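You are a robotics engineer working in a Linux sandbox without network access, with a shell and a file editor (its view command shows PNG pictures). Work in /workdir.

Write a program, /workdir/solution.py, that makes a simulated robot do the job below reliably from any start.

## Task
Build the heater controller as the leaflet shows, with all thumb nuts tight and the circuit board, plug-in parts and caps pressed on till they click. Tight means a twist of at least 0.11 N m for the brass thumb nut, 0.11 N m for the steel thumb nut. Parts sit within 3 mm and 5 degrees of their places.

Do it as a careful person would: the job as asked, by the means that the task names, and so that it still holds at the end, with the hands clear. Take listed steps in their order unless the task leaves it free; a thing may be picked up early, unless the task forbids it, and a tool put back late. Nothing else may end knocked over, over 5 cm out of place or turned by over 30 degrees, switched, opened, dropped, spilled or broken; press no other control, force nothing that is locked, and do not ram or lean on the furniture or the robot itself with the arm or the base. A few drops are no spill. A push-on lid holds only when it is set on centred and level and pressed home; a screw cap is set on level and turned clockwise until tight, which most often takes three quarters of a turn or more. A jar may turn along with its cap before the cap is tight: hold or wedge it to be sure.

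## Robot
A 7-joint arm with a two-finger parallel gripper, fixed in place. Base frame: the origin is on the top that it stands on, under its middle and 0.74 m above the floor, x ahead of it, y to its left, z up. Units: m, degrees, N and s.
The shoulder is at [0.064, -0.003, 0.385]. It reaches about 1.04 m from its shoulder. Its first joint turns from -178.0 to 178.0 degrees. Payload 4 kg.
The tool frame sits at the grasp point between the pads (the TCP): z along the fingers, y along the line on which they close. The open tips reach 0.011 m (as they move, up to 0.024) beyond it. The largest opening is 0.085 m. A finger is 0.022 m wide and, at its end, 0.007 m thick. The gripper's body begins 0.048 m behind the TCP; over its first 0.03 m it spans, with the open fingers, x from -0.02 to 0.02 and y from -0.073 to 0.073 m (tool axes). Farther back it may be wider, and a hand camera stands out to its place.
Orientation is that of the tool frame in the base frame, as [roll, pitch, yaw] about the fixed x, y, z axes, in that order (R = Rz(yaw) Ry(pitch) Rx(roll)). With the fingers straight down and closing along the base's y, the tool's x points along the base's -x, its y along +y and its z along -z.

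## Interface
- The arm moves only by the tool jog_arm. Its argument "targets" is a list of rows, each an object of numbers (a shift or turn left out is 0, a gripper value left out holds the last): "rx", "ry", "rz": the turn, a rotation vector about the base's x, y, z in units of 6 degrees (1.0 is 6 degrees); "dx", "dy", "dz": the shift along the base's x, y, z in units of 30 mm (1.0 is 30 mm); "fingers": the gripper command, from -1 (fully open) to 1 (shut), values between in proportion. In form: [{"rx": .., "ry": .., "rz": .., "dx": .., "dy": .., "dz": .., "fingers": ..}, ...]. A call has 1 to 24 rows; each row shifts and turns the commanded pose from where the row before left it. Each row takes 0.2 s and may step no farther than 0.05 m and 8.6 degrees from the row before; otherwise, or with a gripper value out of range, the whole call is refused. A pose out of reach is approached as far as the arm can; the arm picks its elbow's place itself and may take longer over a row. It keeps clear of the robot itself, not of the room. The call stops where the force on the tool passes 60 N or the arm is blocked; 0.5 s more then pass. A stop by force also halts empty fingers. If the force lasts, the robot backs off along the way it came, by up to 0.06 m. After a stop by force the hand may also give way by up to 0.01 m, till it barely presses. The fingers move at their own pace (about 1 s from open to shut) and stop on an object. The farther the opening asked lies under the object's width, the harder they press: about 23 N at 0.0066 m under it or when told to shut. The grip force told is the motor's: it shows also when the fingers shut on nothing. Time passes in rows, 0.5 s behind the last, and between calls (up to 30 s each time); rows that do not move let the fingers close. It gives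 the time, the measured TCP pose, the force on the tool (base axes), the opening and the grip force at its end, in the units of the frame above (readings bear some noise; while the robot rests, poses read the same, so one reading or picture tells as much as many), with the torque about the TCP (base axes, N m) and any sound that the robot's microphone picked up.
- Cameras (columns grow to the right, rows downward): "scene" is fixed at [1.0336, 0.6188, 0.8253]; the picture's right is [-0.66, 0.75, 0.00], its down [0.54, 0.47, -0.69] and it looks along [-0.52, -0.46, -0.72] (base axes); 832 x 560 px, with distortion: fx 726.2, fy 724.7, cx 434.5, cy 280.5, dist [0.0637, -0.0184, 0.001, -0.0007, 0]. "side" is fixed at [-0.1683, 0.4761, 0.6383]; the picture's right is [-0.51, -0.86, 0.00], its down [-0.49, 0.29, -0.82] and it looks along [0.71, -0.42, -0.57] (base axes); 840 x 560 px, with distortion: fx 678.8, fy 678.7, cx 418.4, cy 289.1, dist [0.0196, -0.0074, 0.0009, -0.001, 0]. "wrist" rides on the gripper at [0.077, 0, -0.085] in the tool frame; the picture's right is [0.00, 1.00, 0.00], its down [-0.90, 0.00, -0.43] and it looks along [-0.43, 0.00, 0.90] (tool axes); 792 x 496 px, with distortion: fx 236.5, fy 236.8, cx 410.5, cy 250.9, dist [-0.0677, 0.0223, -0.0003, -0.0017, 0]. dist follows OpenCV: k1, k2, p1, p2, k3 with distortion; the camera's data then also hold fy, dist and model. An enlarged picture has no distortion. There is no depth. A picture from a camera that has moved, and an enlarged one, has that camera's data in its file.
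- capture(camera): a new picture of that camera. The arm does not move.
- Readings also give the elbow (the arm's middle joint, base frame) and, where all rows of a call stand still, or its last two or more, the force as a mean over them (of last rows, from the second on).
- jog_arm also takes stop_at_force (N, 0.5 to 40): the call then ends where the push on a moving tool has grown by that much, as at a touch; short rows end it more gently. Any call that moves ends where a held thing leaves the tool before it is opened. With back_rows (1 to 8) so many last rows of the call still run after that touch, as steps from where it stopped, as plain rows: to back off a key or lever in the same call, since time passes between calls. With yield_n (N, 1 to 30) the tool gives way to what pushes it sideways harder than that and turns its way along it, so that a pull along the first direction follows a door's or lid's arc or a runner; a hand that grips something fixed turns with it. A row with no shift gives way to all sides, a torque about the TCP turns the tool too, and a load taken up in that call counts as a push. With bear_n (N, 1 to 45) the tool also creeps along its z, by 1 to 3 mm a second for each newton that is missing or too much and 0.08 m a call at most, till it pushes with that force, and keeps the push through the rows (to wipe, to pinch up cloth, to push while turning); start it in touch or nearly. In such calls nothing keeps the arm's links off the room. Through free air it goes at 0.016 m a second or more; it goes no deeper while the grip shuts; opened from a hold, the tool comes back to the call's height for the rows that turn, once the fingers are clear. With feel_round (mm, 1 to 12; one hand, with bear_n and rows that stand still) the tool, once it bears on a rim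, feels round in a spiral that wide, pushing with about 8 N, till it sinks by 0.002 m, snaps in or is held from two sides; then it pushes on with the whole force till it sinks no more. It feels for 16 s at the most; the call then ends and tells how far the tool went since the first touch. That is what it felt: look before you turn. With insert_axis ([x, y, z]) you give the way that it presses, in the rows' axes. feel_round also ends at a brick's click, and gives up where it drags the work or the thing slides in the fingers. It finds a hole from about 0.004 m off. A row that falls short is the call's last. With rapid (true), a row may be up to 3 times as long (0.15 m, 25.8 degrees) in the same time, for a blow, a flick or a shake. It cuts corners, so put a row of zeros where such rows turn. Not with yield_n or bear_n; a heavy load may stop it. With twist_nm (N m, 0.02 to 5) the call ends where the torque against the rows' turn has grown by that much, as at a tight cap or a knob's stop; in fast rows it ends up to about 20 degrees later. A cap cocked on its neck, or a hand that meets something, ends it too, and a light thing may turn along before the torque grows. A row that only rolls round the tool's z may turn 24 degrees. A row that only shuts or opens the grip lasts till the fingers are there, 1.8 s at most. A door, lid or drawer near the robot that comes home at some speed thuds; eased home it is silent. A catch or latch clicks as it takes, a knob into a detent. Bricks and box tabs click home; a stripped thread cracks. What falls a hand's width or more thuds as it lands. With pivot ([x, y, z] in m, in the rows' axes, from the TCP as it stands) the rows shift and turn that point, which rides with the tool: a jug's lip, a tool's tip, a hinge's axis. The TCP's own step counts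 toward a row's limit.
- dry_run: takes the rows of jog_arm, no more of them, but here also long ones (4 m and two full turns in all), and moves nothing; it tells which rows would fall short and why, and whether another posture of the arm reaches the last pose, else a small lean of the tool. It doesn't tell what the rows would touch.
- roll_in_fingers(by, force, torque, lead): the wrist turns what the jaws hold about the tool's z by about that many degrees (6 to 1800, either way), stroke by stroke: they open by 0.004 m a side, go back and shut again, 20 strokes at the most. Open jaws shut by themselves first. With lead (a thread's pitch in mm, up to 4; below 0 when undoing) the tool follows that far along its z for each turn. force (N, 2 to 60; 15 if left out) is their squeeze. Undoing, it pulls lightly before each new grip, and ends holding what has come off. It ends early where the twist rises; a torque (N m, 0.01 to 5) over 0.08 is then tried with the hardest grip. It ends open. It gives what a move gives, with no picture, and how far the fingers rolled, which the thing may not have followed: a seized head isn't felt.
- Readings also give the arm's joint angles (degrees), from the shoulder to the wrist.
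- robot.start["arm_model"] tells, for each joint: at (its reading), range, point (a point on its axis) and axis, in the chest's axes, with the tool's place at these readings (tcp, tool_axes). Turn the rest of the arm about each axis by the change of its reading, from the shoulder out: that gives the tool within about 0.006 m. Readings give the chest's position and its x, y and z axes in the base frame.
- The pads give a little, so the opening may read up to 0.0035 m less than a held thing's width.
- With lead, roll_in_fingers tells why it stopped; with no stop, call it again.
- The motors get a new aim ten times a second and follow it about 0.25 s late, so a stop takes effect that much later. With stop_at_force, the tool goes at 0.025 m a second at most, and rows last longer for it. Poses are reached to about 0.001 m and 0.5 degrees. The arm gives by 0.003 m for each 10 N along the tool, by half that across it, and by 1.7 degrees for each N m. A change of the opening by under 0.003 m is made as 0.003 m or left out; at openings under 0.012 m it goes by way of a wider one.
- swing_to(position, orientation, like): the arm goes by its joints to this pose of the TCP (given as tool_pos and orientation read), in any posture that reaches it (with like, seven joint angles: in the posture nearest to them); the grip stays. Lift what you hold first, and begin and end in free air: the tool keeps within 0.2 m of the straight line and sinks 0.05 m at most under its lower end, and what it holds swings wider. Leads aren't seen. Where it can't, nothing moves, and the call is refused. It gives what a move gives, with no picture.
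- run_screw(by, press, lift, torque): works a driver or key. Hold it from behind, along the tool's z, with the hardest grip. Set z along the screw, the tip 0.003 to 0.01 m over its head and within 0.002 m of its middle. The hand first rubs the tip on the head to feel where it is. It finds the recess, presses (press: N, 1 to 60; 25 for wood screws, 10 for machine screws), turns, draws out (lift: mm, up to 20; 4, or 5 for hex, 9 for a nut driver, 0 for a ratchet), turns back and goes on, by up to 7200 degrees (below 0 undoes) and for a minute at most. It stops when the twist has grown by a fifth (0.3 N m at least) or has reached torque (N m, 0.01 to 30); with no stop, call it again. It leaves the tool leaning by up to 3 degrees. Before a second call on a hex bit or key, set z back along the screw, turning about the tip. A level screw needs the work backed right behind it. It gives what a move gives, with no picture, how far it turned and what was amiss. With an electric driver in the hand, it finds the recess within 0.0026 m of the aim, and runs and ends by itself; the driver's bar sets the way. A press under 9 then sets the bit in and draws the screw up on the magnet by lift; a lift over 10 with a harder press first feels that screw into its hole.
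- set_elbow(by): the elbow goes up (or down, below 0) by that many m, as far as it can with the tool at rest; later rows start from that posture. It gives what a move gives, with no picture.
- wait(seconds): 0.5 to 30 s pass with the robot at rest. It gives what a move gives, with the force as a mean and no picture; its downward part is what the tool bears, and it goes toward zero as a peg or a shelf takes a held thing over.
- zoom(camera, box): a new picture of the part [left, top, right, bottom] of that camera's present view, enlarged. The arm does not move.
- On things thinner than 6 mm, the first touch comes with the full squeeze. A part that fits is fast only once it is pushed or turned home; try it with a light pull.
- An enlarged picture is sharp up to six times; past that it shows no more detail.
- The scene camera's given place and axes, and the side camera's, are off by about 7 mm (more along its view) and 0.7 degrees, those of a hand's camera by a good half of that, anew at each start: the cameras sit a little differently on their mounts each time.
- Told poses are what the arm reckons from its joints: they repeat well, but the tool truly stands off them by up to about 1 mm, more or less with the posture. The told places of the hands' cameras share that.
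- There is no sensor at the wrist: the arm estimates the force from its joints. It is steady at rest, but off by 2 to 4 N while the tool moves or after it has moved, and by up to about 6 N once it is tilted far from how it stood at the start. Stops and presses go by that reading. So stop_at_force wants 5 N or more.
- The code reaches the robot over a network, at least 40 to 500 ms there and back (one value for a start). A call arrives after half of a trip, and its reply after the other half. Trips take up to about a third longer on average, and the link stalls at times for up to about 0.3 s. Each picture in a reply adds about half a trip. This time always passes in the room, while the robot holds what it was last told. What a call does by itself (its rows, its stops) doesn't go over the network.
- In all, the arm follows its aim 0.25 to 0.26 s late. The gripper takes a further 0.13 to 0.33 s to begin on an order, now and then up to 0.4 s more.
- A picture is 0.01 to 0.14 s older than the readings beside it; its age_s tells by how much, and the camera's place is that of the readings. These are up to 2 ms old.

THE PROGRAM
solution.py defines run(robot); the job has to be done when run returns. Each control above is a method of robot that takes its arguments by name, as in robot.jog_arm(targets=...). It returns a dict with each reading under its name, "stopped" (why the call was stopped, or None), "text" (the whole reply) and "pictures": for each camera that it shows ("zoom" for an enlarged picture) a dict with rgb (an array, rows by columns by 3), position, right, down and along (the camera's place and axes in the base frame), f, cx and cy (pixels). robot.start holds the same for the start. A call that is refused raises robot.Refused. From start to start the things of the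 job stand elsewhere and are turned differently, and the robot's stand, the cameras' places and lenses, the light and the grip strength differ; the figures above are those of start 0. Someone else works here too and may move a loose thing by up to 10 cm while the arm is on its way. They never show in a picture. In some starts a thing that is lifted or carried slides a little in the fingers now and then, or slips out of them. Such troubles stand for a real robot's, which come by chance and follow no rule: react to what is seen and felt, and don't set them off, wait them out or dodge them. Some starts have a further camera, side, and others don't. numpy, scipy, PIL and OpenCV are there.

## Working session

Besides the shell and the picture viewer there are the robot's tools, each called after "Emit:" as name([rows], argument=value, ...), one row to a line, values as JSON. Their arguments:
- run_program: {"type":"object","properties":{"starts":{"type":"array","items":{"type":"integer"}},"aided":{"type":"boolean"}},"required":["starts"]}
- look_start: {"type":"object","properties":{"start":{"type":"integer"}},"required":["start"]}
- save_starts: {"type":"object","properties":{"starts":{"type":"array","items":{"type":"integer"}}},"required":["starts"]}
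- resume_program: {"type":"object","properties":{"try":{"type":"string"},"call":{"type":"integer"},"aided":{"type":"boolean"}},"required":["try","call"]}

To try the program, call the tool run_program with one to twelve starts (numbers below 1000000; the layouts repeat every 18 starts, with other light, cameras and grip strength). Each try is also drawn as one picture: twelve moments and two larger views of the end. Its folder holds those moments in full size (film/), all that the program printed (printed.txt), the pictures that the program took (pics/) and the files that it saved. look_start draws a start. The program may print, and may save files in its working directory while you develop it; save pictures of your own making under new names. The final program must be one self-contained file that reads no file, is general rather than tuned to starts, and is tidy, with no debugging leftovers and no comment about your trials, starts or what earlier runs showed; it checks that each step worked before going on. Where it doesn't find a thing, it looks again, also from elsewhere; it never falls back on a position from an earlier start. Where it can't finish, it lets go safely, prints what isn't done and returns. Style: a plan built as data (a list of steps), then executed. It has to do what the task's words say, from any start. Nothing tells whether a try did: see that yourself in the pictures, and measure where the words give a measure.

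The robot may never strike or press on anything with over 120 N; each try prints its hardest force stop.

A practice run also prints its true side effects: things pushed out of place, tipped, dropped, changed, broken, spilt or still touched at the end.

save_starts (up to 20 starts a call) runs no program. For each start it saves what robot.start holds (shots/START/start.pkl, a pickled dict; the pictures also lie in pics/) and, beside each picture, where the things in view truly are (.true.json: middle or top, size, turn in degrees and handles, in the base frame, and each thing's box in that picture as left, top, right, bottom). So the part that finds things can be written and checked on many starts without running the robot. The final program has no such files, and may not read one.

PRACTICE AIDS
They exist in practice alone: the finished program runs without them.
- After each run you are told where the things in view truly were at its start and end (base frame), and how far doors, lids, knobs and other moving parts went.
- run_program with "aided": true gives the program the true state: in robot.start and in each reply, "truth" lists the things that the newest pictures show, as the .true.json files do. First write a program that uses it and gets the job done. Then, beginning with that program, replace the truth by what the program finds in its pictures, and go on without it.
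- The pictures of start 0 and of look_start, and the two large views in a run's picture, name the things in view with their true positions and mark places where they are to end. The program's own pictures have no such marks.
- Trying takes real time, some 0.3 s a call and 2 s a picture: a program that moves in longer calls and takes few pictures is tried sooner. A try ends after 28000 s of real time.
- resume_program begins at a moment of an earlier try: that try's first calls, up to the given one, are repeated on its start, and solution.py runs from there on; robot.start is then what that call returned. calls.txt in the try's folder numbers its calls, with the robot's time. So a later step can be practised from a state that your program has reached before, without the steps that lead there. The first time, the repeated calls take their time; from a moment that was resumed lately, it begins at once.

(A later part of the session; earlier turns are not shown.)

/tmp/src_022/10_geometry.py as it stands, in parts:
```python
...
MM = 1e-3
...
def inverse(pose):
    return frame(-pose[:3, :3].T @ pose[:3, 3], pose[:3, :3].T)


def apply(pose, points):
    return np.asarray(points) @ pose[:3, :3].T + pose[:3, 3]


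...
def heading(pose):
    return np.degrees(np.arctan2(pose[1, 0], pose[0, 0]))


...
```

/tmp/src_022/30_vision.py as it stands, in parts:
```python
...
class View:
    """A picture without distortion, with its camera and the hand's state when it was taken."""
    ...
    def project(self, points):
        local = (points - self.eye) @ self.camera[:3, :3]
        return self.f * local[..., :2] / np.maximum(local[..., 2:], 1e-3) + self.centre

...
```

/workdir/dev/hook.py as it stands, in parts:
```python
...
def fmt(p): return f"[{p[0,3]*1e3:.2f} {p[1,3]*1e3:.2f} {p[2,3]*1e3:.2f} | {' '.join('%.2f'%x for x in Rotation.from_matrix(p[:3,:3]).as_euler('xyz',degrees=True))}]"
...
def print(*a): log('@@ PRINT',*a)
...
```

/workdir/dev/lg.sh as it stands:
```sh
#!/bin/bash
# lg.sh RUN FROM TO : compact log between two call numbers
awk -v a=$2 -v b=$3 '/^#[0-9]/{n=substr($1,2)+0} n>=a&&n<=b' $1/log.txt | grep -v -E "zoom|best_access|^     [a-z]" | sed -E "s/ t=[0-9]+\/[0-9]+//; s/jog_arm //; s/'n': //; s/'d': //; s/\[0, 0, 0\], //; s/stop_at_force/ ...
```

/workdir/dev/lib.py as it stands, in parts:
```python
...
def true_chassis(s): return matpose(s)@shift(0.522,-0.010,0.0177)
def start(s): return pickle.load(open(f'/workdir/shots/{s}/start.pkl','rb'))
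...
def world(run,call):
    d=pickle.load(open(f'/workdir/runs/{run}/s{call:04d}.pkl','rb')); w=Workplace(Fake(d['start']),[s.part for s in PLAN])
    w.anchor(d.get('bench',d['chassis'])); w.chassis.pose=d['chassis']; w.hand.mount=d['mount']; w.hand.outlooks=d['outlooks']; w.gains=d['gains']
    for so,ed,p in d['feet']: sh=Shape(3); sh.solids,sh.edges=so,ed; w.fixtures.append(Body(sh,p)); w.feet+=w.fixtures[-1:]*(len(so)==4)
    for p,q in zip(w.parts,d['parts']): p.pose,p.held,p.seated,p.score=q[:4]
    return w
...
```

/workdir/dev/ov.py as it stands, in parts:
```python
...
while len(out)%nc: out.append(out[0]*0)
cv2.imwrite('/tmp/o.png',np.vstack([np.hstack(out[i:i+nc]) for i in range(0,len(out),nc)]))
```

```bash
cd /workdir; dev/lg.sh runs/023_start13 835 866 230 | cut -c1-260 | head -70; grep -n "^85[0-9]\|^86[0-9]" runs/023_start13/calls.txt | cut -c1-200 | head -30
```

```text
#835 {saf: 7, 7, [0.0, 0.0, -20.7]} -> [-310.8 -113.9 52.0] F=[1.8, -0.2, 2.5] w=49.6 stopped in row 4: TOUCH
#836 {1, [0.09, 2.01, 4.99]} -> [-310.6 -111.0 56.5] F=[2.0, -1.0, -0.4] w=49.6
#837 {saf: 7, 7, [0.0, 0.0, -20.7]} -> [-310.5 -111.0 51.8] F=[1.6, -0.2, 2.3] w=49.6 stopped in row 4: TOUCH
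#838 {1, [-0.2, -3.89, 5.19]} -> [-310.9 -115.0 56.7] F=[1.4, 1.4, -0.6] w=49.6
#839 {saf: 7, 7, [0.0, 0.0, -20.7]} -> [-310.7 -114.9 51.7] F=[1.0, -0.3, 3.0] w=49.6 stopped in row 4: TOUCH
#840 {1, [-0.01, 4.51, 5.29]} -> [-310.5 -110.1 57.1] F=[0.9, -0.2, -0.3] w=49.6
#841 {saf: 7, 7, [0.0, 0.0, -20.7]} -> [-310.3 -109.8 51.8] F=[0.8, -0.4, 2.2] w=49.6 stopped in row 4: TOUCH
#842 {1, [-0.4, -6.59, 5.19]} -> [-311.6 -117.1 56.9] F=[1.5, 0.7, -0.6] w=49.6
#843 {saf: 7, 7, [0.0, 0.0, -20.7]} -> [-311.1 -117.1 51.9] F=[1.4, -0.7, 2.2] w=49.6 stopped in row 4: TOUCH
#844 {1, [0.38, 8.21, 5.09]} -> [-310.3 -108.8 56.6] F=[-0.1, -0.8, 0.4] w=49.6
#845 {saf: 7, 7, [0.0, 0.0, -20.7]} -> [-310.3 -108.7 51.5] F=[1.2, -0.7, 2.5] w=49.6 stopped in row 4: TOUCH
#846 {1, [-0.4, -9.19, 5.49]} -> [-311.2 -118.7 56.6] F=[0.9, 1.9, 0.2] w=49.6
#847 {saf: 7, 7, [0.0, 0.0, -20.7]} -> [-311.4 -118.1 51.7] F=[0.5, 0.9, 1.7] w=49.6 stopped in row 4: TOUCH
#848 {1, [0.69, 4.71, 5.29]} -> [-311.0 -113.4 56.9] F=[0.8, 0.5, -1.3] w=49.6
#849 {saf: 7, 7, [0.0, 0.0, -20.7]} -> [-310.5 -113.5 51.8] F=[0.0, 0.3, 2.1] w=49.6 stopped in row 4: TOUCH
#850 {1, w: 61.5} -> [-310.5 -113.5 51.7] F=[0.0, 0.3, 1.6] w=61.1
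#851 {4, [-0.24, -43.43, 11.8]} -> [-311.2 -156.7 63.4] F=[1.1, 1.2, 0.6] w=61.1
== set_down vent panel 42s [-285.81 -98.20 47.40 | 177.47 -89.98 -177.37]
#852 {1, w: 85.0} -> [-311.0 -157.0 63.5] F=[0.9, 1.1, 0.8] w=85.1
== inspect vent panel RAISED NoWay there is no clear way for the arm
#853 {1, w: 85.0} -> [-311.0 -157.0 63.5] F=[0.9, 1.1, 0.7] w=85.1
#854 {6, [0.0, 0.0, 70.0]} -> [-310.9 -157.2 133.5] F=[0.9, 0.7, 1.0] w=85.1
#855 swing_to {err: 9.7} -> [-334.9 -286.4 139.9] F=[1.6, 1.0, 0.5] w=85.1 the arm was blocked (forearm on something outside) {the forearm leant on something, up to 27 N: , stops so far: 1}
@@ PRINT Trouble: the arm was stopped on its way (the arm was blocked (forearm on something outside); the commanded pose is now the measured one).
@@ TROUBLE vent panel the arm was stopped on its way (the arm was blocked (forearm on something outside); the commanded pose is now the measured one)
#856 {2, [0.0, 0.0, 30.0]} -> [-334.5 -285.9 169.6] F=[1.1, 0.9, 0.3] w=85.1  {the forearm leant on something, up to 8 N: , stops so far: 1}
#857 {1, w: 85.0} -> [-334.5 -285.7 169.4] F=[1.2, 0.8, 0.3] w=85.1  {stops so far: 1}
#858 swing_to {err: 22.6} -> [-330.2 -292.6 178.1] F=[0.4, 1.1, 1.4] w=85.1 the force on the tool passed its limit at 60 N (the readings are from after the stop) {the forearm leant on something, up to 17 N: , stops so far: 2, the 
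@@ PRINT Trouble: the arm was stopped on its way (the force on the tool passed its limit at 60 N (the readings are from after the stop); the commanded pose is now the measured one).
@@ TROUBLE vent panel the arm was stopped on its way (the force on the tool passed its limit at 60 N (the readings are from after the stop); the commanded pose is now the measured one)
#859 {2, [0.0, 0.0, 30.0]} -> [-330.4 -292.6 208.7] F=[2.8, -0.2, -0.9] w=85.1  {stops so far: 2, the hardest at 60 N}
#860 {1, w: 85.0} -> [-330.3 -292.7 208.2] F=[2.6, -0.2, -0.7] w=85.1  {stops so far: 2, the hardest at 60 N}
#861 swing_to {err: 21.8} -> [-325.3 -299.5 220.3] F=[1.2, -0.2, 0.9] w=85.1 the arm was blocked {the forearm leant on something, up to 19 N: , stops so far: 3, the hardest at 60 N}
@@ PRINT Trouble: the arm was stopped on its way (the arm was blocked; the commanded pose is now the measured one).
@@ TROUBLE vent panel the arm was stopped on its way (the arm was blocked; the commanded pose is now the measured one)
#862 {2, [0.0, 0.0, 30.0]} -> [-325.6 -299.9 250.3] F=[0.7, 2.1, -1.7] w=85.1  {stops so far: 3, the hardest at 60 N}
#863 {1, w: 85.0} -> [-325.5 -300.0 250.1] F=[0.5, 2.1, -1.9] w=85.1  {stops so far: 3, the hardest at 60 N}
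#864 swing_to {err: 0.7} -> [-309.1 -324.8 348.6] F=[-0.8, 0.9, -1.3] w=85.1  {stops so far: 3, the hardest at 60 N}
#865 swing_to {err: 1.1} -> [-108.8 -384.3 381.2] F=[-2.8, 1.2, -0.6] w=85.1  {stops so far: 3, the hardest at 60 N}
#866 swing_to {err: 3.6} -> [2.9 -391.4 460.5] F=[-3.1, 3.3, -1.0] w=85.1  {stops so far: 3, the hardest at 60 N}
850:850 2389.8 s jog_arm
851:851 2391.0 s jog_arm
852:852 2392.7 s swing_to
853:853 2394.1 s jog_arm
854:854 2395.3 s jog_arm
855:855 2397.2 s swing_to
856:856 2398.7 s jog_arm
857:857 2399.9 s jog_arm
858:858 2402.4 s swing_to
859:859 2405.3 s swing_to
860:860 2408.0 s swing_to
861:861 2410.7 s swing_to
862:862 2413.5 s swing_to
863:863 2416.3 s swing_to
864:864 2418.6 s swing_to
865:865 2419.0 s zoom
866:866 2421.2 s swing_to
867:867 2421.7 s zoom
868:868 2424.6 s swing_to
869:869 2425.0 s zoom
```

```bash
cd /workdir; cat dev/x_none.py | head -5; ls dev; cat build.sh; ls runs/023_start13 | grep -v "^v" | head -50; ls runs/023_start13/film
```

```text
base.py
base_par.pkl
base_par2.pkl
ev.sh
grid.py
hook.py
kin.py
lg.sh
lib.py
m0.png
m12.png
m6.png
m_base.py
m_base2.py
m_caps.py
m_parts.py
m_small.py
meas.py
mont.py
ob0.png
ob1.png
ob10.png
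ob2.png
ob3.png
ob4.png
ob5.png
ob6.png
ob7.png
ob8.png
ob9.png
ocgr0.png
ocgr1.png
ocgr2.png
ocgr3.png
ocgr4.png
ocgr5.png
ocn0.png
ocn1.png
ocn2.png
ocn3.png
ocn4.png
ocn5.png
oco0.png
oco1.png
oco2.png
oco3.png
oco4.png
of0.png
of1.png
of18_0.png
of2.png
of3.png
of40_0.png
of60_0.png
of85_0.png
og0.png
og1.png
og2.png
og3.png
og4.png
og5.png
oh0.png
oh1.png
oh2.png
ol0.png
ol1.png
ol2.png
ol3.png
op0.png
op1.png
op2.png
op3.png
oq0.png
oq1.png
oq2.png
oq3.png
oq4.png
or0.png
or1.png
or2.png
os0.png
os1.png
os2.png
ov.py
resume.py
show.py
sum.sh
surv0.pkl
surv1.pkl
surv10.pkl
surv11.pkl
surv13.pkl
surv2.pkl
surv3.pkl
surv4.pkl
surv8.pkl
surv9.pkl
t.png
t1.py
t2.png
t_cap.py
t_chassis.py
t_dbg.py
t_fallen.py
t_find.py
t_ghost.py
t_held.py
t_plan.py
t_replan.py
t_route.py
t_steel.py
t_survey.py
t_vent.py
tri.py
tri2.py
truth.py
x_a.py
x_b.py
x_caps.py
x_drop.py
x_none.py
x_noside.py
x_some.py
x_survey.py
x_sw.py
#!/bin/sh
# usage: build.sh [dev script]   (no argument = final file)
cd /workdir
if [ -z "$1" ]; then cat src/*.py > solution.py; else cat src/*.py dev/hook.py "$@" > solution.py; fi
python3 -m py_compile solution.py
calls.txt
film
film.png
log.txt
pics
printed.txt
s0041.pkl
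s0081.pkl
s0135.pkl
s0197.pkl
s0291.pkl
s0325.pkl
s0405.pkl
s0495.pkl
s0584.pkl
s0659.pkl
s0700.pkl
s0749.pkl
s1026.pkl
s1071.pkl
s1122.pkl
s1170.pkl
s1238.pkl
s1289.pkl
solution.py
00_0s.png
01_63s.png
02_156s.png
03_277s.png
04_558s.png
05_943s.png
06_1371s.png
07_1689s.png
08_2090s.png
09_2725s.png
10_3378s.png
11_4138s.png
```

```bash
cd /workdir; cat dev/hook.py; cat dev/x_drop.py; python3 - <<'E'
exec(open('dev/lib.py').read())
w=world('023_start13',749)
print('base in bench',fmt(inverse(w.bench.pose)))
print('bench in base',fmt(w.bench.pose))
E
dev/lg.sh runs/023_start13 790 836 230 | cut -c1-200 | head -70
```

```text
# ======== DEV HOOKS
import warnings; warnings.simplefilter('ignore')
import sys, builtins, pickle, time as _time, traceback
_LOG=open('log.txt','w'); _T0=_time.time(); VIEWS=[]
def log(*a): builtins.print(*a,file=_LOG,flush=True)
def fmt(p): return f"[{p[0,3]*1e3:.2f} {p[1,3]*1e3:.2f} {p[2,3]*1e3:.2f} | {' '.join('%.2f'%x for x in Rotation.from_matrix(p[:3,:3]).as_euler('xyz',degrees=True))}]"
def fd(e): return f"[{' '.join('%.2f'%x for x in e[:3]*1e3)} | {' '.join('%.2f'%x for x in np.degrees(e[3:]))}]"
NC=[0]; WP=[None]
STATE=None
class Spy:
    def __init__(s,r):
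        s._r=r; s.start=r.start; s.Refused=r.Refused
        if STATE:
            s.start=dict(STATE['start'],**{k:v for k,v in r.start.items() if k!='pictures'}); NC[0]=STATE['call']
            for q in s.start['pictures'].values(): q['rgb']=np.zeros(q['rgb'],np.uint8)
    def __getattr__(s,n):
        def f(**k):
            try: r=getattr(s._r,n)(**k)
            except s._r.Refused as e:
                NC[0]+=1; log(f'#{NC[0]} {n} REFUSED {e} {k}'); raise
            NC[0]+=1
            if n in('zoom','capture'):
                p=dict(list(r['pictures'].values())[0]); p.update(tool=WP[0].hand.tool,width=WP[0].hand.width,mount=WP[0].hand.mount if WP[0] else None,outlook=WP[0].hand.outlooks.get(k['camera']))
                log(f'#{NC[0]} {n} {k["camera"]}')
                if SAVE:
                    q=dict(p); q['rgb']=None; pickle.dump(q,open(f'v{NC[0]:04d}.pkl','wb'))
                return r
            a={x:y for x,y in k.items() if x not in('targets','position','orientation','like')}
            if 'targets' in k:
                t=k['targets']; a['n']=len(t); a['d']=[round(sum(x.get(c,0) for x in t)*30,2) for c in('dx','dy','dz')]
                if 'fingers' in t[-1]: a['w']=round((1-t[-1]['fingers'])*42.5,1)
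            if 'like' in k: a['err']=round(float(np.abs(np.array(k['like'])-r['joint angles']).max()),1)
            T=frame(r['tool_pos'],Rotation.from_euler('xyz',r['orientation'],degrees=True).as_matrix())
            if WP[0] is not None and WP[0].bench.pose is not None: T=inverse(WP[0].bench.pose)@T
            std=('clock','tool_pos','orientation','ft_force','mean force','moment','width','gripper_force','joint angles','elbow','stopped','text','pictures','truth','chest position','chest axes',"joints allow a turn about the tool's z of")
            ex={x:y for x,y in r.items() if x not in std and not x.startswith('stopped')}
            log(f"#{NC[0]} t={r['clock']:.0f}/{_time.time()-_T0:.0f} {n} {a} -> [{' '.join('%.1f'%x for x in T[:3,3]*1e3)}] F={r['ft_force']} w={r['width']*1e3:.1f} g={r['gripper_force']} {(r['stopped'] or '').replace('the force on the tool changed by as much as was asked','TOUCH').split('; the commanded')[0]} {ex or ''}"+(f" M={r['moment']}" if n=='roll_in_fingers' or 'twist_nm' in k else ''))
            if TEXT: log('   '+r['text'].replace('\n',' ; '))
            return r
        return f
SAVE=True; TEXT=False
_refine=refine
def refine(views,body,sigma,others,miss):
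    p0=body.pose; r=_refine(views,body,sigma,others,miss)
    if sys._getframe(1).f_code.co_name not in('best_fit','find_panels','see_held','<listcomp>','check','find_fallen','settle','find_mark'):
        log(f'   fit[{sys._getframe(1).f_code.co_name}] {getattr(body,"name","body")} {r:.2f} moved {fd(difference(body.pose,p0))} at {fmt(body.pose if body.held else inverse(WP[0].bench.pose)@body.pose)}')
    return r
def traced(cls,name,show=None):
    f=getattr(cls,name)
    def g(self,*a,**k):
        t=_time.time(); who=next((x.name for x in a if isinstance(x,Part)),'')
        try: r=f(self,*a,**k)
        except Exception as e: log(f'== {name} {who} RAISED {type(e).__name__} {e}'); raise
        if not (name=='best_grasp' and 'on_end' in (sys._getframe(1).f_code.co_name,sys._getframe(2).f_code.co_name)): log(f'== {name} {who} {_time.time()-t:.0f}s',show(self,r,*a) if show else '')
        return r
    setattr(cls,name,g)
def pp(p): return 'None' if p.pose is None else fmt(p.pose if p.held else inverse(WP[0].bench.pose)@p.pose)
traced(Workplace,'inspect',lambda s,r,p:f'{r} {p.score:.2f} {pp(p)} lean {lean(p.pose):.0f} or {p.oriented}')
traced(Workplace,'survey',lambda s,r:''.join(f'\n     {p.name} {pp(p)}' for p in s.parts))
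traced(Planner,'best_grasp',lambda s,r,*a:f'cost {r[0]:.1f}'+(f' tilt {r[1].tilt:.0f} w {r[1].width*1e3:.1f} open {r[2].opening*1e3:.1f} gcost {r[1].cost:.1f} {fmt(r[1].pose)}' if r[1] else ''))
def save_state(w,tag):
    pickle.dump(dict(chassis=w.chassis.pose,bench=w.bench.pose,mount=w.hand.mount,outlooks=w.hand.outlooks,gains=w.gains,feet=[(f.shape.solids,f.shape.edges,f.pose) for f in w.fixtures[5:]],parts=[(p.pose,p.held,p.seated,p.score) for p in w.parts],start={k:(v if k!='pictures' else {n:dict(q,rgb=q['rgb'].shape) for n,q in v.items()}) for k,v in w.hand.robot.start.items()}),open(f's{NC[0]:04d}.pkl','wb'))
    log('#### STATE',NC[0],tag)
def load_state(w,d):
    w.anchor(d.get('bench',d['chassis'])); w.chassis.pose=d['chassis']; w.hand.mount=d['mount']; w.hand.outlooks=d['outlooks']; w.gains=d['gains']
    for so,ed,p in d['feet']: sh=Shape(3); sh.solids,sh.edges=so,ed; w.fixtures.append(Body(sh,p)); w.feet+=w.fixtures[-1:]*(len(so)==4)
    for p,q in zip(w.parts,d['parts']): p.pose,p.held,p.seated,p.score=q


def tr_step():
    f=Fitter.fit_part
    def g(self,part,step):
        save_state(self.place,'begin '+part.name); t=_time.time()
        r=f(self,part,step); log('@@ DONE' if r else '@@ FAILED',part.name,pp(part),f'{_time.time()-t:.0f}s'); return r
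    Fitter.fit_part=g
    rc=Fitter.recover
    def rr(self,part,*a,**k):
        log('@@ TROUBLE',part.name,sys.exc_info()[1]); return rc(self,part,*a,**k)
    Fitter.recover=rr
tr_step()
_sc=sight_chassis
def sight_chassis(views,ch,reach):
    r=_sc(views,ch,reach)
    if reach>0.03: log(f'== fixed camera {r[0]:.2f}',fd(difference(r[1],ch.pose)))
    return r
traced(Fitter,'drag'); traced(Planner,'way_out',lambda s,r,p:f'{fmt(inverse(WP[0].bench.pose)@r[0])} pull {np.round(r[2]@WP[0].bench.pose[:3,:3]*1e3)}'); traced(Planner,'on_end',lambda s,r,*a:' '.join('%.0f'%c for c,_ in r)); traced(Workplace,'sifted',lambda s,r,v,k,f:' '.join(fmt(inverse(WP[0].bench.pose)@p) for p in r[:3]))
traced(Fitter,'set_down',lambda s,r,p,a:fmt(inverse(WP[0].bench.pose)@a.place)); traced(Fitter,'take'); traced(Fitter,'align',lambda s,r,p,st,rc,a:'seat '+fmt(inverse(WP[0].bench.pose)@a.place)+' tool_z_at_seat %.1f'%((inverse(WP[0].bench.pose)@a.place@s.grasp.pose)[2,3]*1e3)); traced(Fitter,'check',lambda s,r,p,*a:f'{r} {p.score:.2f} '+fmt(inverse(WP[0].chassis.pose)@p.pose)); traced(Fitter,'see_held',lambda s,r,p,*a:f'{p.score:.2f} '+fmt(p.pose))
def print(*a): log('@@ PRINT',*a)
_Workplace=Workplace
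def Workplace(robot,names):
    w=_Workplace(Spy(robot),names); WP[0]=w
    if STATE:
        load_state(w,STATE); w.find_chassis=w.calibrate=w.survey=lambda:None
    return w
_run=run
def run(robot):
    try: _run(robot)
    except Exception: log('@@ CRASH',traceback.format_exc()); builtins.print('CRASH')
    builtins.print('seated',sum(p.seated for p in WP[0].parts),'troubles',sum('@@ TROUBLE' in l for l in open('log.txt')))
# drop experiment: parts are let go of on their way; the program has to recover
_RNG=[None]; _TODO={}; _PEND=[None]
def _release(f,part):
    h=f.hand; log('@@ DROP',part.name,fmt(inverse(f.place.bench.pose)@h.tool@part.pose)); h.grip(h.width+0.006); h.grip(0)
_lift=Fitter.lift
def lift(self,part):
    if _RNG[0] is None:
        p=self.hand.robot.start['pictures']['scene']
        _RNG[0]=np.random.default_rng([int(abs(x)*1e5) for x in (*p['position'],*p['along'])]+[SEED])
    rng=_RNG[0]
    if id(part) not in _TODO:
        _TODO[id(part)]=1
        if rng.random()<RATE(part):
            if rng.random()<(0.3 if part.kind.is_panel else 0.45):
                self.hand.rise(rng.uniform(0.05 if part.kind.is_panel else 0.03,0.095),0.005); _release(self,part); return
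            else: _PEND[0]=(self,part,rng.uniform(0.02,0.2))
    _lift(self,part)
Fitter.lift=lift
_swing=_Workplace.swing
def swing(self,goal,angles):
    if _PEND[0] and self.held is _PEND[0][1]:
        f,part,far=_PEND[0]; _PEND[0]=None
        s=min(0.85,far/max(apart(goal,self.hand.tool)[0],1e-3)); stop=self.hand.angles+s*(angles-self.hand.angles)
        _swing(self,self.arm.forward(stop)[0],stop); _release(f,part); return 'dropped'
    return _swing(self,goal,angles)
_Workplace.swing=swing
_fp=Fitter.fit_part
def fit_part(self,part,step):
    r=_fp(self,part,step)
    if r: return r
    self.withdraw(); _PEND[0]=None
    far=part.haunt is not None and np.abs(part.haunt/(0.095+part.shape.radius,0.065+part.shape.radius)).max()>1
    return far and (part.kind.is_panel or part.kind.is_small)
Fitter.fit_part=fit_part
base in bench [-521.4 -139.8 -16.7 | -0.0 0.0 -0.0]
bench in base [521.3 140.0 16.9 | 0.0 -0.0 0.0]
#790 swing_to {err: 1.3} -> [-178.4 34.6 92.4] F=[0.7, 0.5, 1.2] w=84.8
   fit[measure_feet] body 0.85 moved [0.46 -0.09 0.33 | -0.01 0.03 -0.00] at [-215.05 64.79 -5.88 | -0.01 0.05 -0.10]
#792 {1, w: 85.0} -> [-178.4 34.5 92.4] F=[0.8, 0.4, 1.2] w=84.8
#793 swing_to {err: 0.4} -> [-179.2 -19.4 105.6] F=[-1.0, 1.4, 2.1] w=84.8
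#795 swing_to {err: 1.1} -> [-249.2 15.0 105.6] F=[0.6, 0.7, -0.4] w=84.8
   fit[measure_feet] body 0.68 moved [-0.06 0.14 0.58 | 0.00 -0.05 0.12] at [-234.84 -43.03 -5.63 | 0.00 -0.03 0.09]
#797 {1, w: 85.0} -> [-249.1 14.9 105.5] F=[0.6, 0.6, -0.4] w=84.8
#798 swing_to {err: 0.5} -> [-175.7 -87.2 105.9] F=[0.0, 0.3, 0.9] w=84.8
#800 swing_to {err: 0.4} -> [-235.6 -12.9 86.7] F=[-0.5, 0.4, -1.3] w=84.8
   fit[measure_feet] body 0.81 moved [0.32 0.09 0.37 | 0.00 -0.04 -0.05] at [-234.85 -98.11 -5.83 | 0.00 -0.02 0.10]
== best_grasp vent panel 0s cost inf
== best_grasp vent panel 0s cost inf
== on_end vent panel 119s 128 128 128 128 128 128 128 128 129 129 129 129 130 130 130 130 131 131 131 131 132 132 132 132
== best_grasp vent panel 124s cost 210.0 tilt 90 w 49.5 open 53.5 gcost 0.4 [-10.38 15.05 24.75 | 90.00 0.00 -15.00]
== best_grasp vent panel 2s cost 210.0 tilt 90 w 49.5 open 53.5 gcost 0.4 [-10.38 -15.05 24.75 | -90.00 0.00 15.00]
#802 {1, w: 53.5} -> [-235.4 -13.0 86.8] F=[-0.3, 0.3, -1.2] w=54.1
#803 swing_to {err: 0.6} -> [-161.8 56.6 163.4] F=[-0.8, 0.2, 0.7] w=54.1
#804 swing_to {err: 3.0} -> [-192.5 61.6 85.6] F=[-0.2, 0.5, 0.4] w=54.1
#805 {2, [0.0, 0.0, -20.0]} -> [-193.3 61.1 66.1] F=[-1.0, 1.3, 1.0] w=54.1
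   fit[take] body 0.78 moved [-0.07 -0.21 -0.20 | -0.25 0.01 0.06] at [-177.15 36.55 9.50 | -92.34 -13.19 7.90]
#807 {3, [-0.67, -0.98, -23.28]} -> [-193.0 60.6 42.4] F=[0.4, 0.6, 1.6] w=54.1
#808 {saf: 12, 5, [-0.56, -0.95, -21.97]} -> [-194.1 60.0 20.2] F=[0.2, 0.4, 1.7] w=54.1
#809 {1, w: 0.0} -> [-193.8 60.2 20.7] F=[0.3, 0.5, 1.8] w=49.6
== take vent panel 11s
#810 {saf: 9, 19, [0.0, 0.0, 91.26]} -> [-193.9 60.2 111.6] F=[-0.5, 0.6, -0.6] w=49.6
== see_held vent panel 1s 0.70 [13.85 24.83 11.91 | 90.19 14.76 -0.07]
#812 swing_to {err: 3.0} -> [-205.1 -15.5 303.3] F=[2.0, 1.2, 0.1] w=49.6
#813 swing_to {err: 8.7} -> [-228.7 -49.6 300.0] F=[0.3, 1.3, 1.4] w=49.6
#814 swing_to REFUSED it found no way there; nothing moved {position: [0.26935590637923407, 0.0556397300542405, 0.3136485167267775], orientation: [-167.32485525446, -18.21532535146297, 37.637983378793
#815 swing_to REFUSED it found no way there; nothing moved {position: [0.42690478979690566, 0.04770407515701586, 0.34742475866821315], orientation: [168.93374813998673, -36.55796844099075, 46.31520696
#816 swing_to REFUSED it found no way there; nothing moved {position: [0.26935590637923407, 0.0556397300542405, 0.3136485167267775], orientation: [-167.32485525446, -18.21532535146297, 37.637983378793
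#817 swing_to REFUSED it found no way there; nothing moved {position: [0.5149700844923455, -0.027286676470297366, 0.3886982798399675], orientation: [148.32009674433002, -40.53056762928006, 40.19908085
#818 swing_to REFUSED it found no way there; nothing moved {position: [0.26935590637923407, 0.0556397300542405, 0.3136485167267775], orientation: [-167.32485525446, -18.21532535146297, 37.637983378793
#819 swing_to {err: 5.1} -> [-53.7 -183.3 336.8] F=[-1.9, 1.9, -1.0] w=49.6
#820 swing_to REFUSED it found no way there; nothing moved {position: [0.26935590637923407, 0.0556397300542405, 0.3136485167267775], orientation: [-167.32485525446, -18.21532535146297, 37.637983378793
#821 {3, [40.71, 4.03, 30.43]} -> [-12.4 -179.4 367.2] F=[-2.0, 2.4, -0.9] w=49.6
#822 {2, [2.49, 33.2, 5.9]} -> [-10.3 -145.7 373.3] F=[-3.0, 2.7, -0.4] w=49.6
#823 {3, [-41.15, 38.12, -21.78]} -> [-50.2 -107.8 351.4] F=[-1.4, 0.5, 0.1] w=49.6
#824 {4, [-83.77, 22.83, -33.98]} -> [-134.6 -85.2 317.8] F=[-0.1, 0.9, -0.4] w=49.6
#825 {5, [-116.79, 0.74, -20.98]} -> [-251.5 -85.3 297.2] F=[2.1, -0.8, 0.5] w=49.6
#826 swing_to {err: 0.2} -> [-275.8 -119.0 294.0] F=[1.6, 1.1, 0.8] w=49.6
#827 swing_to {err: 2.4} -> [-298.9 -153.4 291.3] F=[2.0, 2.0, 1.0] w=49.6
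#828 swing_to {err: 0.5} -> [-322.5 -188.3 288.0] F=[1.3, 0.5, 0.3] w=49.6
#829 swing_to {err: 2.6} -> [-310.4 -113.3 97.4] F=[0.2, -0.1, 1.3] w=49.6
#830 {2, [0.0, 0.0, -20.0]} -> [-310.2 -113.1 76.6] F=[1.5, 1.0, 1.0] w=49.6
== see_held vent panel 1s 0.75 [13.97 24.78 12.12 | 90.37 14.75 -0.04]
#832 {2, [0.01, -0.17, -20.08]} -> [-311.2 -113.3 57.1] F=[1.4, 0.3, 1.1] w=49.6
#833 {saf: 7, 7, [0.0, 0.0, -20.7]} -> [-310.8 -113.7 51.6] F=[1.4, 0.5, 2.4] w=49.6 stopped in row 4: TOUCH
#834 {1, [0.09, 0.31, 5.39]} -> [-310.9 -113.7 56.9] F=[1.6, 0.3, 0.1] w=49.6
#835 {saf: 7, 7, [0.0, 0.0, -20.7]} -> [-310.8 -113.9 52.0] F=[1.8, -0.2, 2.5] w=49.6 stopped in row 4: TOUCH
#836 {1, [0.09, 2.01, 4.99]} -> [-310.6 -111.0 56.5] F=[2.0, -1.0, -0.4] w=49.6
```

View /workdir/runs/023_start13/film/09_2725s.png

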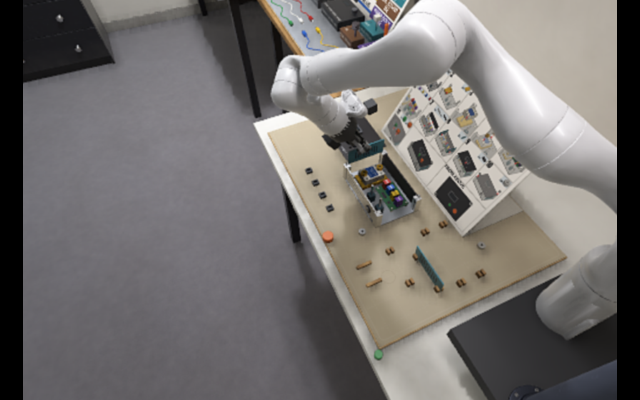

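```bash
cd /workdir; export OMP_NUM_THREADS=1 OPENBLAS_NUM_THREADS=1; python3 - <<'E'
exec(open('dev/lib.py').read())
ims=[]
for s in range(18):
    try: st=start(s)
    except Exception as e: print(s,'none'); continue
    ch=true_chassis(s); b=inverse(ch)
    print(s,'base in bench',np.round(b[:2,3]*1e3),round(heading(b)),list(st['pictures']))
    im=cv2.resize(st['pictures']['scene']['rgb'][:,:,::-1],(400,270)); cv2.putText(im,str(s),(5,25),0,0.9,(0,0,255),2); ims.append(im)
while len(ims)%4: ims.append(ims[0]*0)
cv2.imwrite('/tmp/o.png',np.vstack([np.hstack(ims[i:i+4]) for i in range(0,len(ims),4)]))
E
```

```text
0 base in bench [-522.   10.] 0 ['scene', 'wrist', 'side']
1 base in bench [-572.   60.] 0 ['scene', 'wrist', 'side']
2 base in bench [-522. -241.] 45 ['scene', 'wrist', 'side']
3 base in bench [-522.  -40.] 0 ['scene', 'wrist', 'side']
4 base in bench [-522.  -40.] 0 ['scene', 'wrist', 'side']
5 base in bench [-522. -140.] 0 ['scene', 'wrist', 'side']
6 base in bench [-522. -241.] 45 ['scene', 'wrist', 'side']
7 base in bench [-522.  -90.] 0 ['scene', 'wrist', 'side']
8 base in bench [-522.  -40.] 0 ['scene', 'wrist', 'side']
9 base in bench [-572.  110.] 45 ['scene', 'wrist', 'side']
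10 base in bench [-522. -140.] 45 ['scene', 'wrist', 'side']
11 base in bench [ 178. -440.] 90 ['scene', 'wrist', 'side']
12 base in bench [-522. -140.] 0 ['scene', 'wrist', 'side']
13 base in bench [-522. -140.] 0 ['scene', 'wrist', 'side']
14 base in bench [-522. -140.] 45 ['scene', 'wrist', 'side']
15 base in bench [-522. -140.] 0 ['scene', 'wrist', 'side']
16 base in bench [-572.  -40.] 0 ['scene', 'wrist', 'side']
17 base in bench [-572.   10.] 0 ['scene', 'wrist', 'side']
```

View /tmp/o.png

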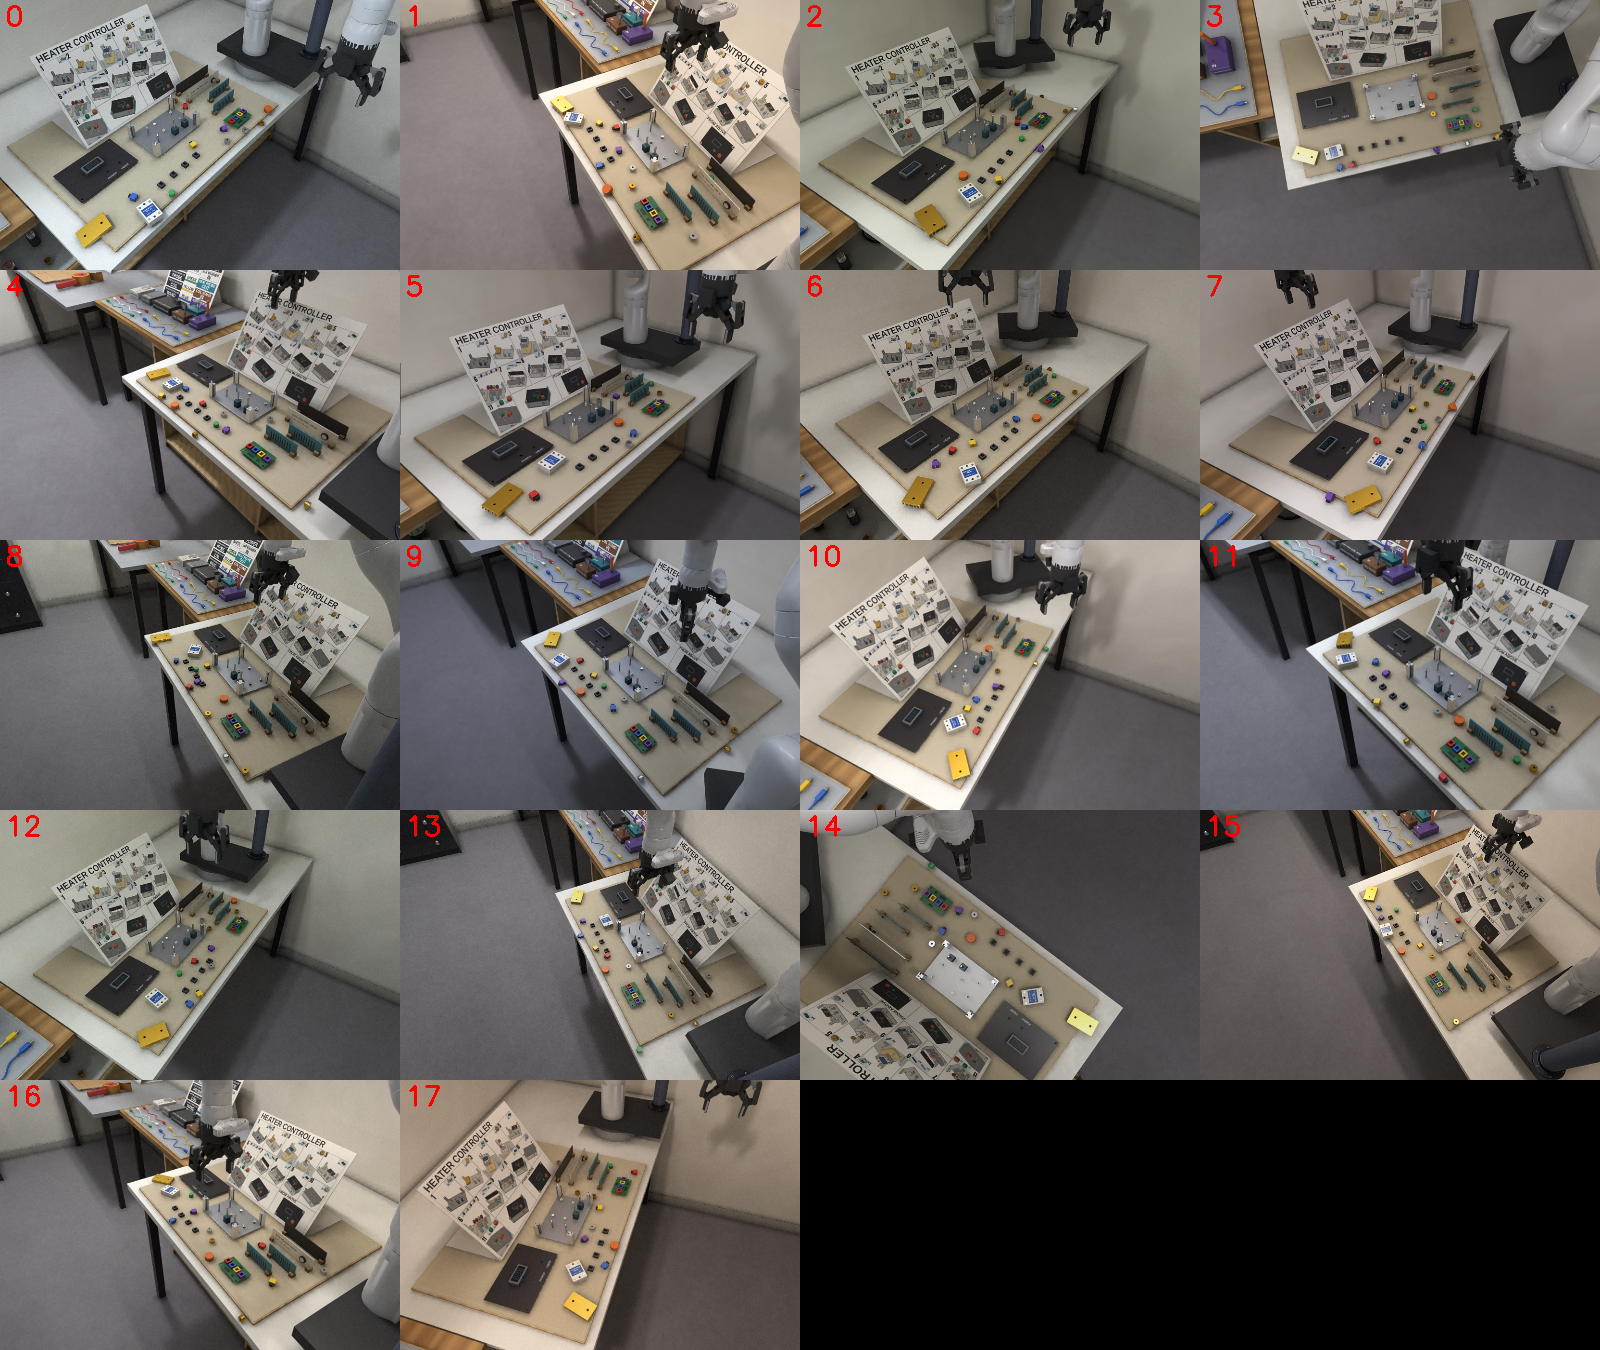

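```bash
cd /workdir; export OMP_NUM_THREADS=1 OPENBLAS_NUM_THREADS=1; sed -n 1,110p src/30_vision.py | head -130; python3 - <<'E'
exec(open('dev/lib.py').read())
ims=[]
for s in (5,7,4,17):
    st=start(s); v=View(st['pictures']['scene']); ch=true_chassis(s)
    im=cv2.resize(v.rgb[:,:,::-1],None,fx=1,fy=1).copy()
    def line(a,b,c):
        P=apply(ch,np.linspace(a,b,200)*MM); 
        loc=apply(inverse(v.camera),P); ok=(loc[:,2]>0.1)&(np.abs(loc[:,0]/loc[:,2])<0.8)&(np.abs(loc[:,1]/loc[:,2])<0.6)
        for u in v.project(P[ok]): cv2.circle(im,(int(u[0]),int(u[1])),0,c,-1)
    for y,c in ((-450,(255,0,0)),(-500,(0,255,0)),(-550,(0,0,255)),(-600,(255,0,255))): line((-900,y,-17.7),(500,y,-17.7),c)
    for x,c in ((-700,(255,0,0)),(-750,(0,255,0)),(-800,(0,0,255)),(-850,(255,0,255))): line((x,-600,-17.7),(x,300,-17.7),c)
    ims.append(cv2.resize(im,(900,600)))
cv2.imwrite('/tmp/o.png',np.vstack([np.hstack(ims[i:i+2]) for i in range(0,len(ims),2)]))
E
```

```text
# ------------------------------------------------------------------------------------------ seeing

@dataclass(eq=False)
class Body:
    """A shape at a place: in the base frame, or in the tool's frame while it is held."""
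    shape: Shape
    pose: np.ndarray
    held: bool = False

    def placed(self, view):
        return view.tool @ self.pose if self.held else self.pose

    @property
    def corners(self):
        return apply(self.pose, self.shape.corners)

    @property
    def middle(self):
        return apply(self.pose, self.shape.middle)

    def clashes(self, others):
        """Whether much of this body lies inside the others."""
        return np.mean(gaps(apply(self.pose, self.shape.core), others) < 0) > 0.25


def gaps(points, bodies):
    """Each point's distance from the nearest of the bodies; below zero inside."""
    return np.min([body.shape.distance(apply(inverse(body.pose), points)) for body in bodies], axis=0)


class View:
    """A picture without distortion, with its camera and the hand's state when it was taken."""
    WAYS = 8

    def __init__(self, picture):
        axes = np.column_stack([picture["right"], picture["down"], picture["along"]])
        self.camera = frame(picture["position"], Rotation.from_matrix(axes).as_matrix())
        self.f, self.centre = float(picture["f"]), np.array([picture["cx"], picture["cy"]])
        self.rgb = np.ascontiguousarray(picture["rgb"])
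        if picture.get("dist") is not None:
            lens = np.array([[self.f, 0, picture["cx"]], [0, picture.get("fy", self.f), picture["cy"]], [0, 0, 1]])
            ideal = np.array([[self.f, 0, picture["cx"]], [0, self.f, picture["cy"]], [0, 0, 1]])
            self.rgb = cv2.undistort(self.rgb, lens, np.array(picture["dist"], float), None, ideal)
        self.size = np.array(self.rgb.shape[1::-1])
        self.image = cv2.GaussianBlur(np.sqrt(self.rgb.astype(np.float32) + 8) * 22, (0, 0), 0.9)
        self.tool = self.hand = None
        self._evidence = {}

    def placed(self, camera, tool, opening):
        """Sets where the camera really was, and where and how wide open the hand was."""
        self.camera, self.tool, self.hand = camera, tool, Body(hand_shape(opening), IDENTITY, held=True)
        return self

    def on_hand(self, mount, opening):
        tool = self.camera @ inverse(MOUNT)
        return self.placed(tool @ mount, tool, opening)

    @property
    def eye(self):
        return self.camera[:3, 3]

    def project(self, points):
        local = (points - self.eye) @ self.camera[:3, :3]
        return self.f * local[..., :2] / np.maximum(local[..., 2:], 1e-3) + self.centre

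    def inside(self, pixels, border=4):
        return np.all((pixels > border) & (pixels < self.size - 1 - border), axis=-1)

    def ray(self, pixels):
        flat = (np.asarray(pixels, float) - self.centre) / self.f
        return np.concatenate([flat, np.ones_like(flat[..., :1])], axis=-1) @ self.camera[:3, :3].T

    def at_height(self, pixels, height):
        ray = self.ray(pixels)
        return self.eye + ray * (height - self.eye[2]) / np.minimum(ray[..., 2:], -1e-3)

    def scale(self, point):
        """Pixels to the metre at that point."""
        return self.f / max((point - self.eye) @ self.camera[:3, 2], 0.02)

    def sample(self, image, pixels):
        pixels = pixels.astype(np.float32)
        return cv2.remap(image, pixels[..., 0], pixels[..., 1], cv2.INTER_LINEAR, borderMode=cv2.BORDER_REPLICATE)

    def unhidden(self, points, others):
        clear = np.ones(len(points), bool)
        if len(points):
            sight = np.linspace(points.mean(0), self.eye, 12)
            width = np.abs(points - sight[0]).max() * 1.7 + np.linalg.norm(sight[1] - sight[0]) / 2
            for other, grown in others:
                back = inverse(other.placed(self))
                if (np.abs(apply(back, sight) - other.shape.middle) < other.shape.half + width).all(1).any():
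                    clear &= ~other.shape.hides(apply(back, points), apply(back, self.eye), grown)
        return clear

    def edges(self, body, others=(), stride=1):
        """A body's visible edge points, their pixels and their normals in the picture."""
        pose = body.placed(self)
        points, directions, facing = body.shape.outline(apply(inverse(pose), self.eye))
        points, directions = apply(pose, points[facing][::stride]), directions[facing][::stride] @ pose[:3, :3].T
        pixels = self.project(points)
        tangents = self.project(points + MM * directions) - pixels
        keep = self.inside(pixels) & (np.linalg.norm(tangents, axis=1) > 0.25 * MM * self.scale(pose[:3, 3]))
        if not self.hand or body.shape is not self.hand.shape:
            screens = [(body, -0.3 * MM)] + [(other, -0.1 * MM) for other in others if other is not body]
            screens += [(self.hand, (0.25 if body.held else 1.2) * MM)] if self.hand else []
            keep[keep] = self.unhidden(points[keep], screens)
        return points[keep], pixels[keep], unit(tangents[keep])[:, ::-1] * (-1, 1)
```

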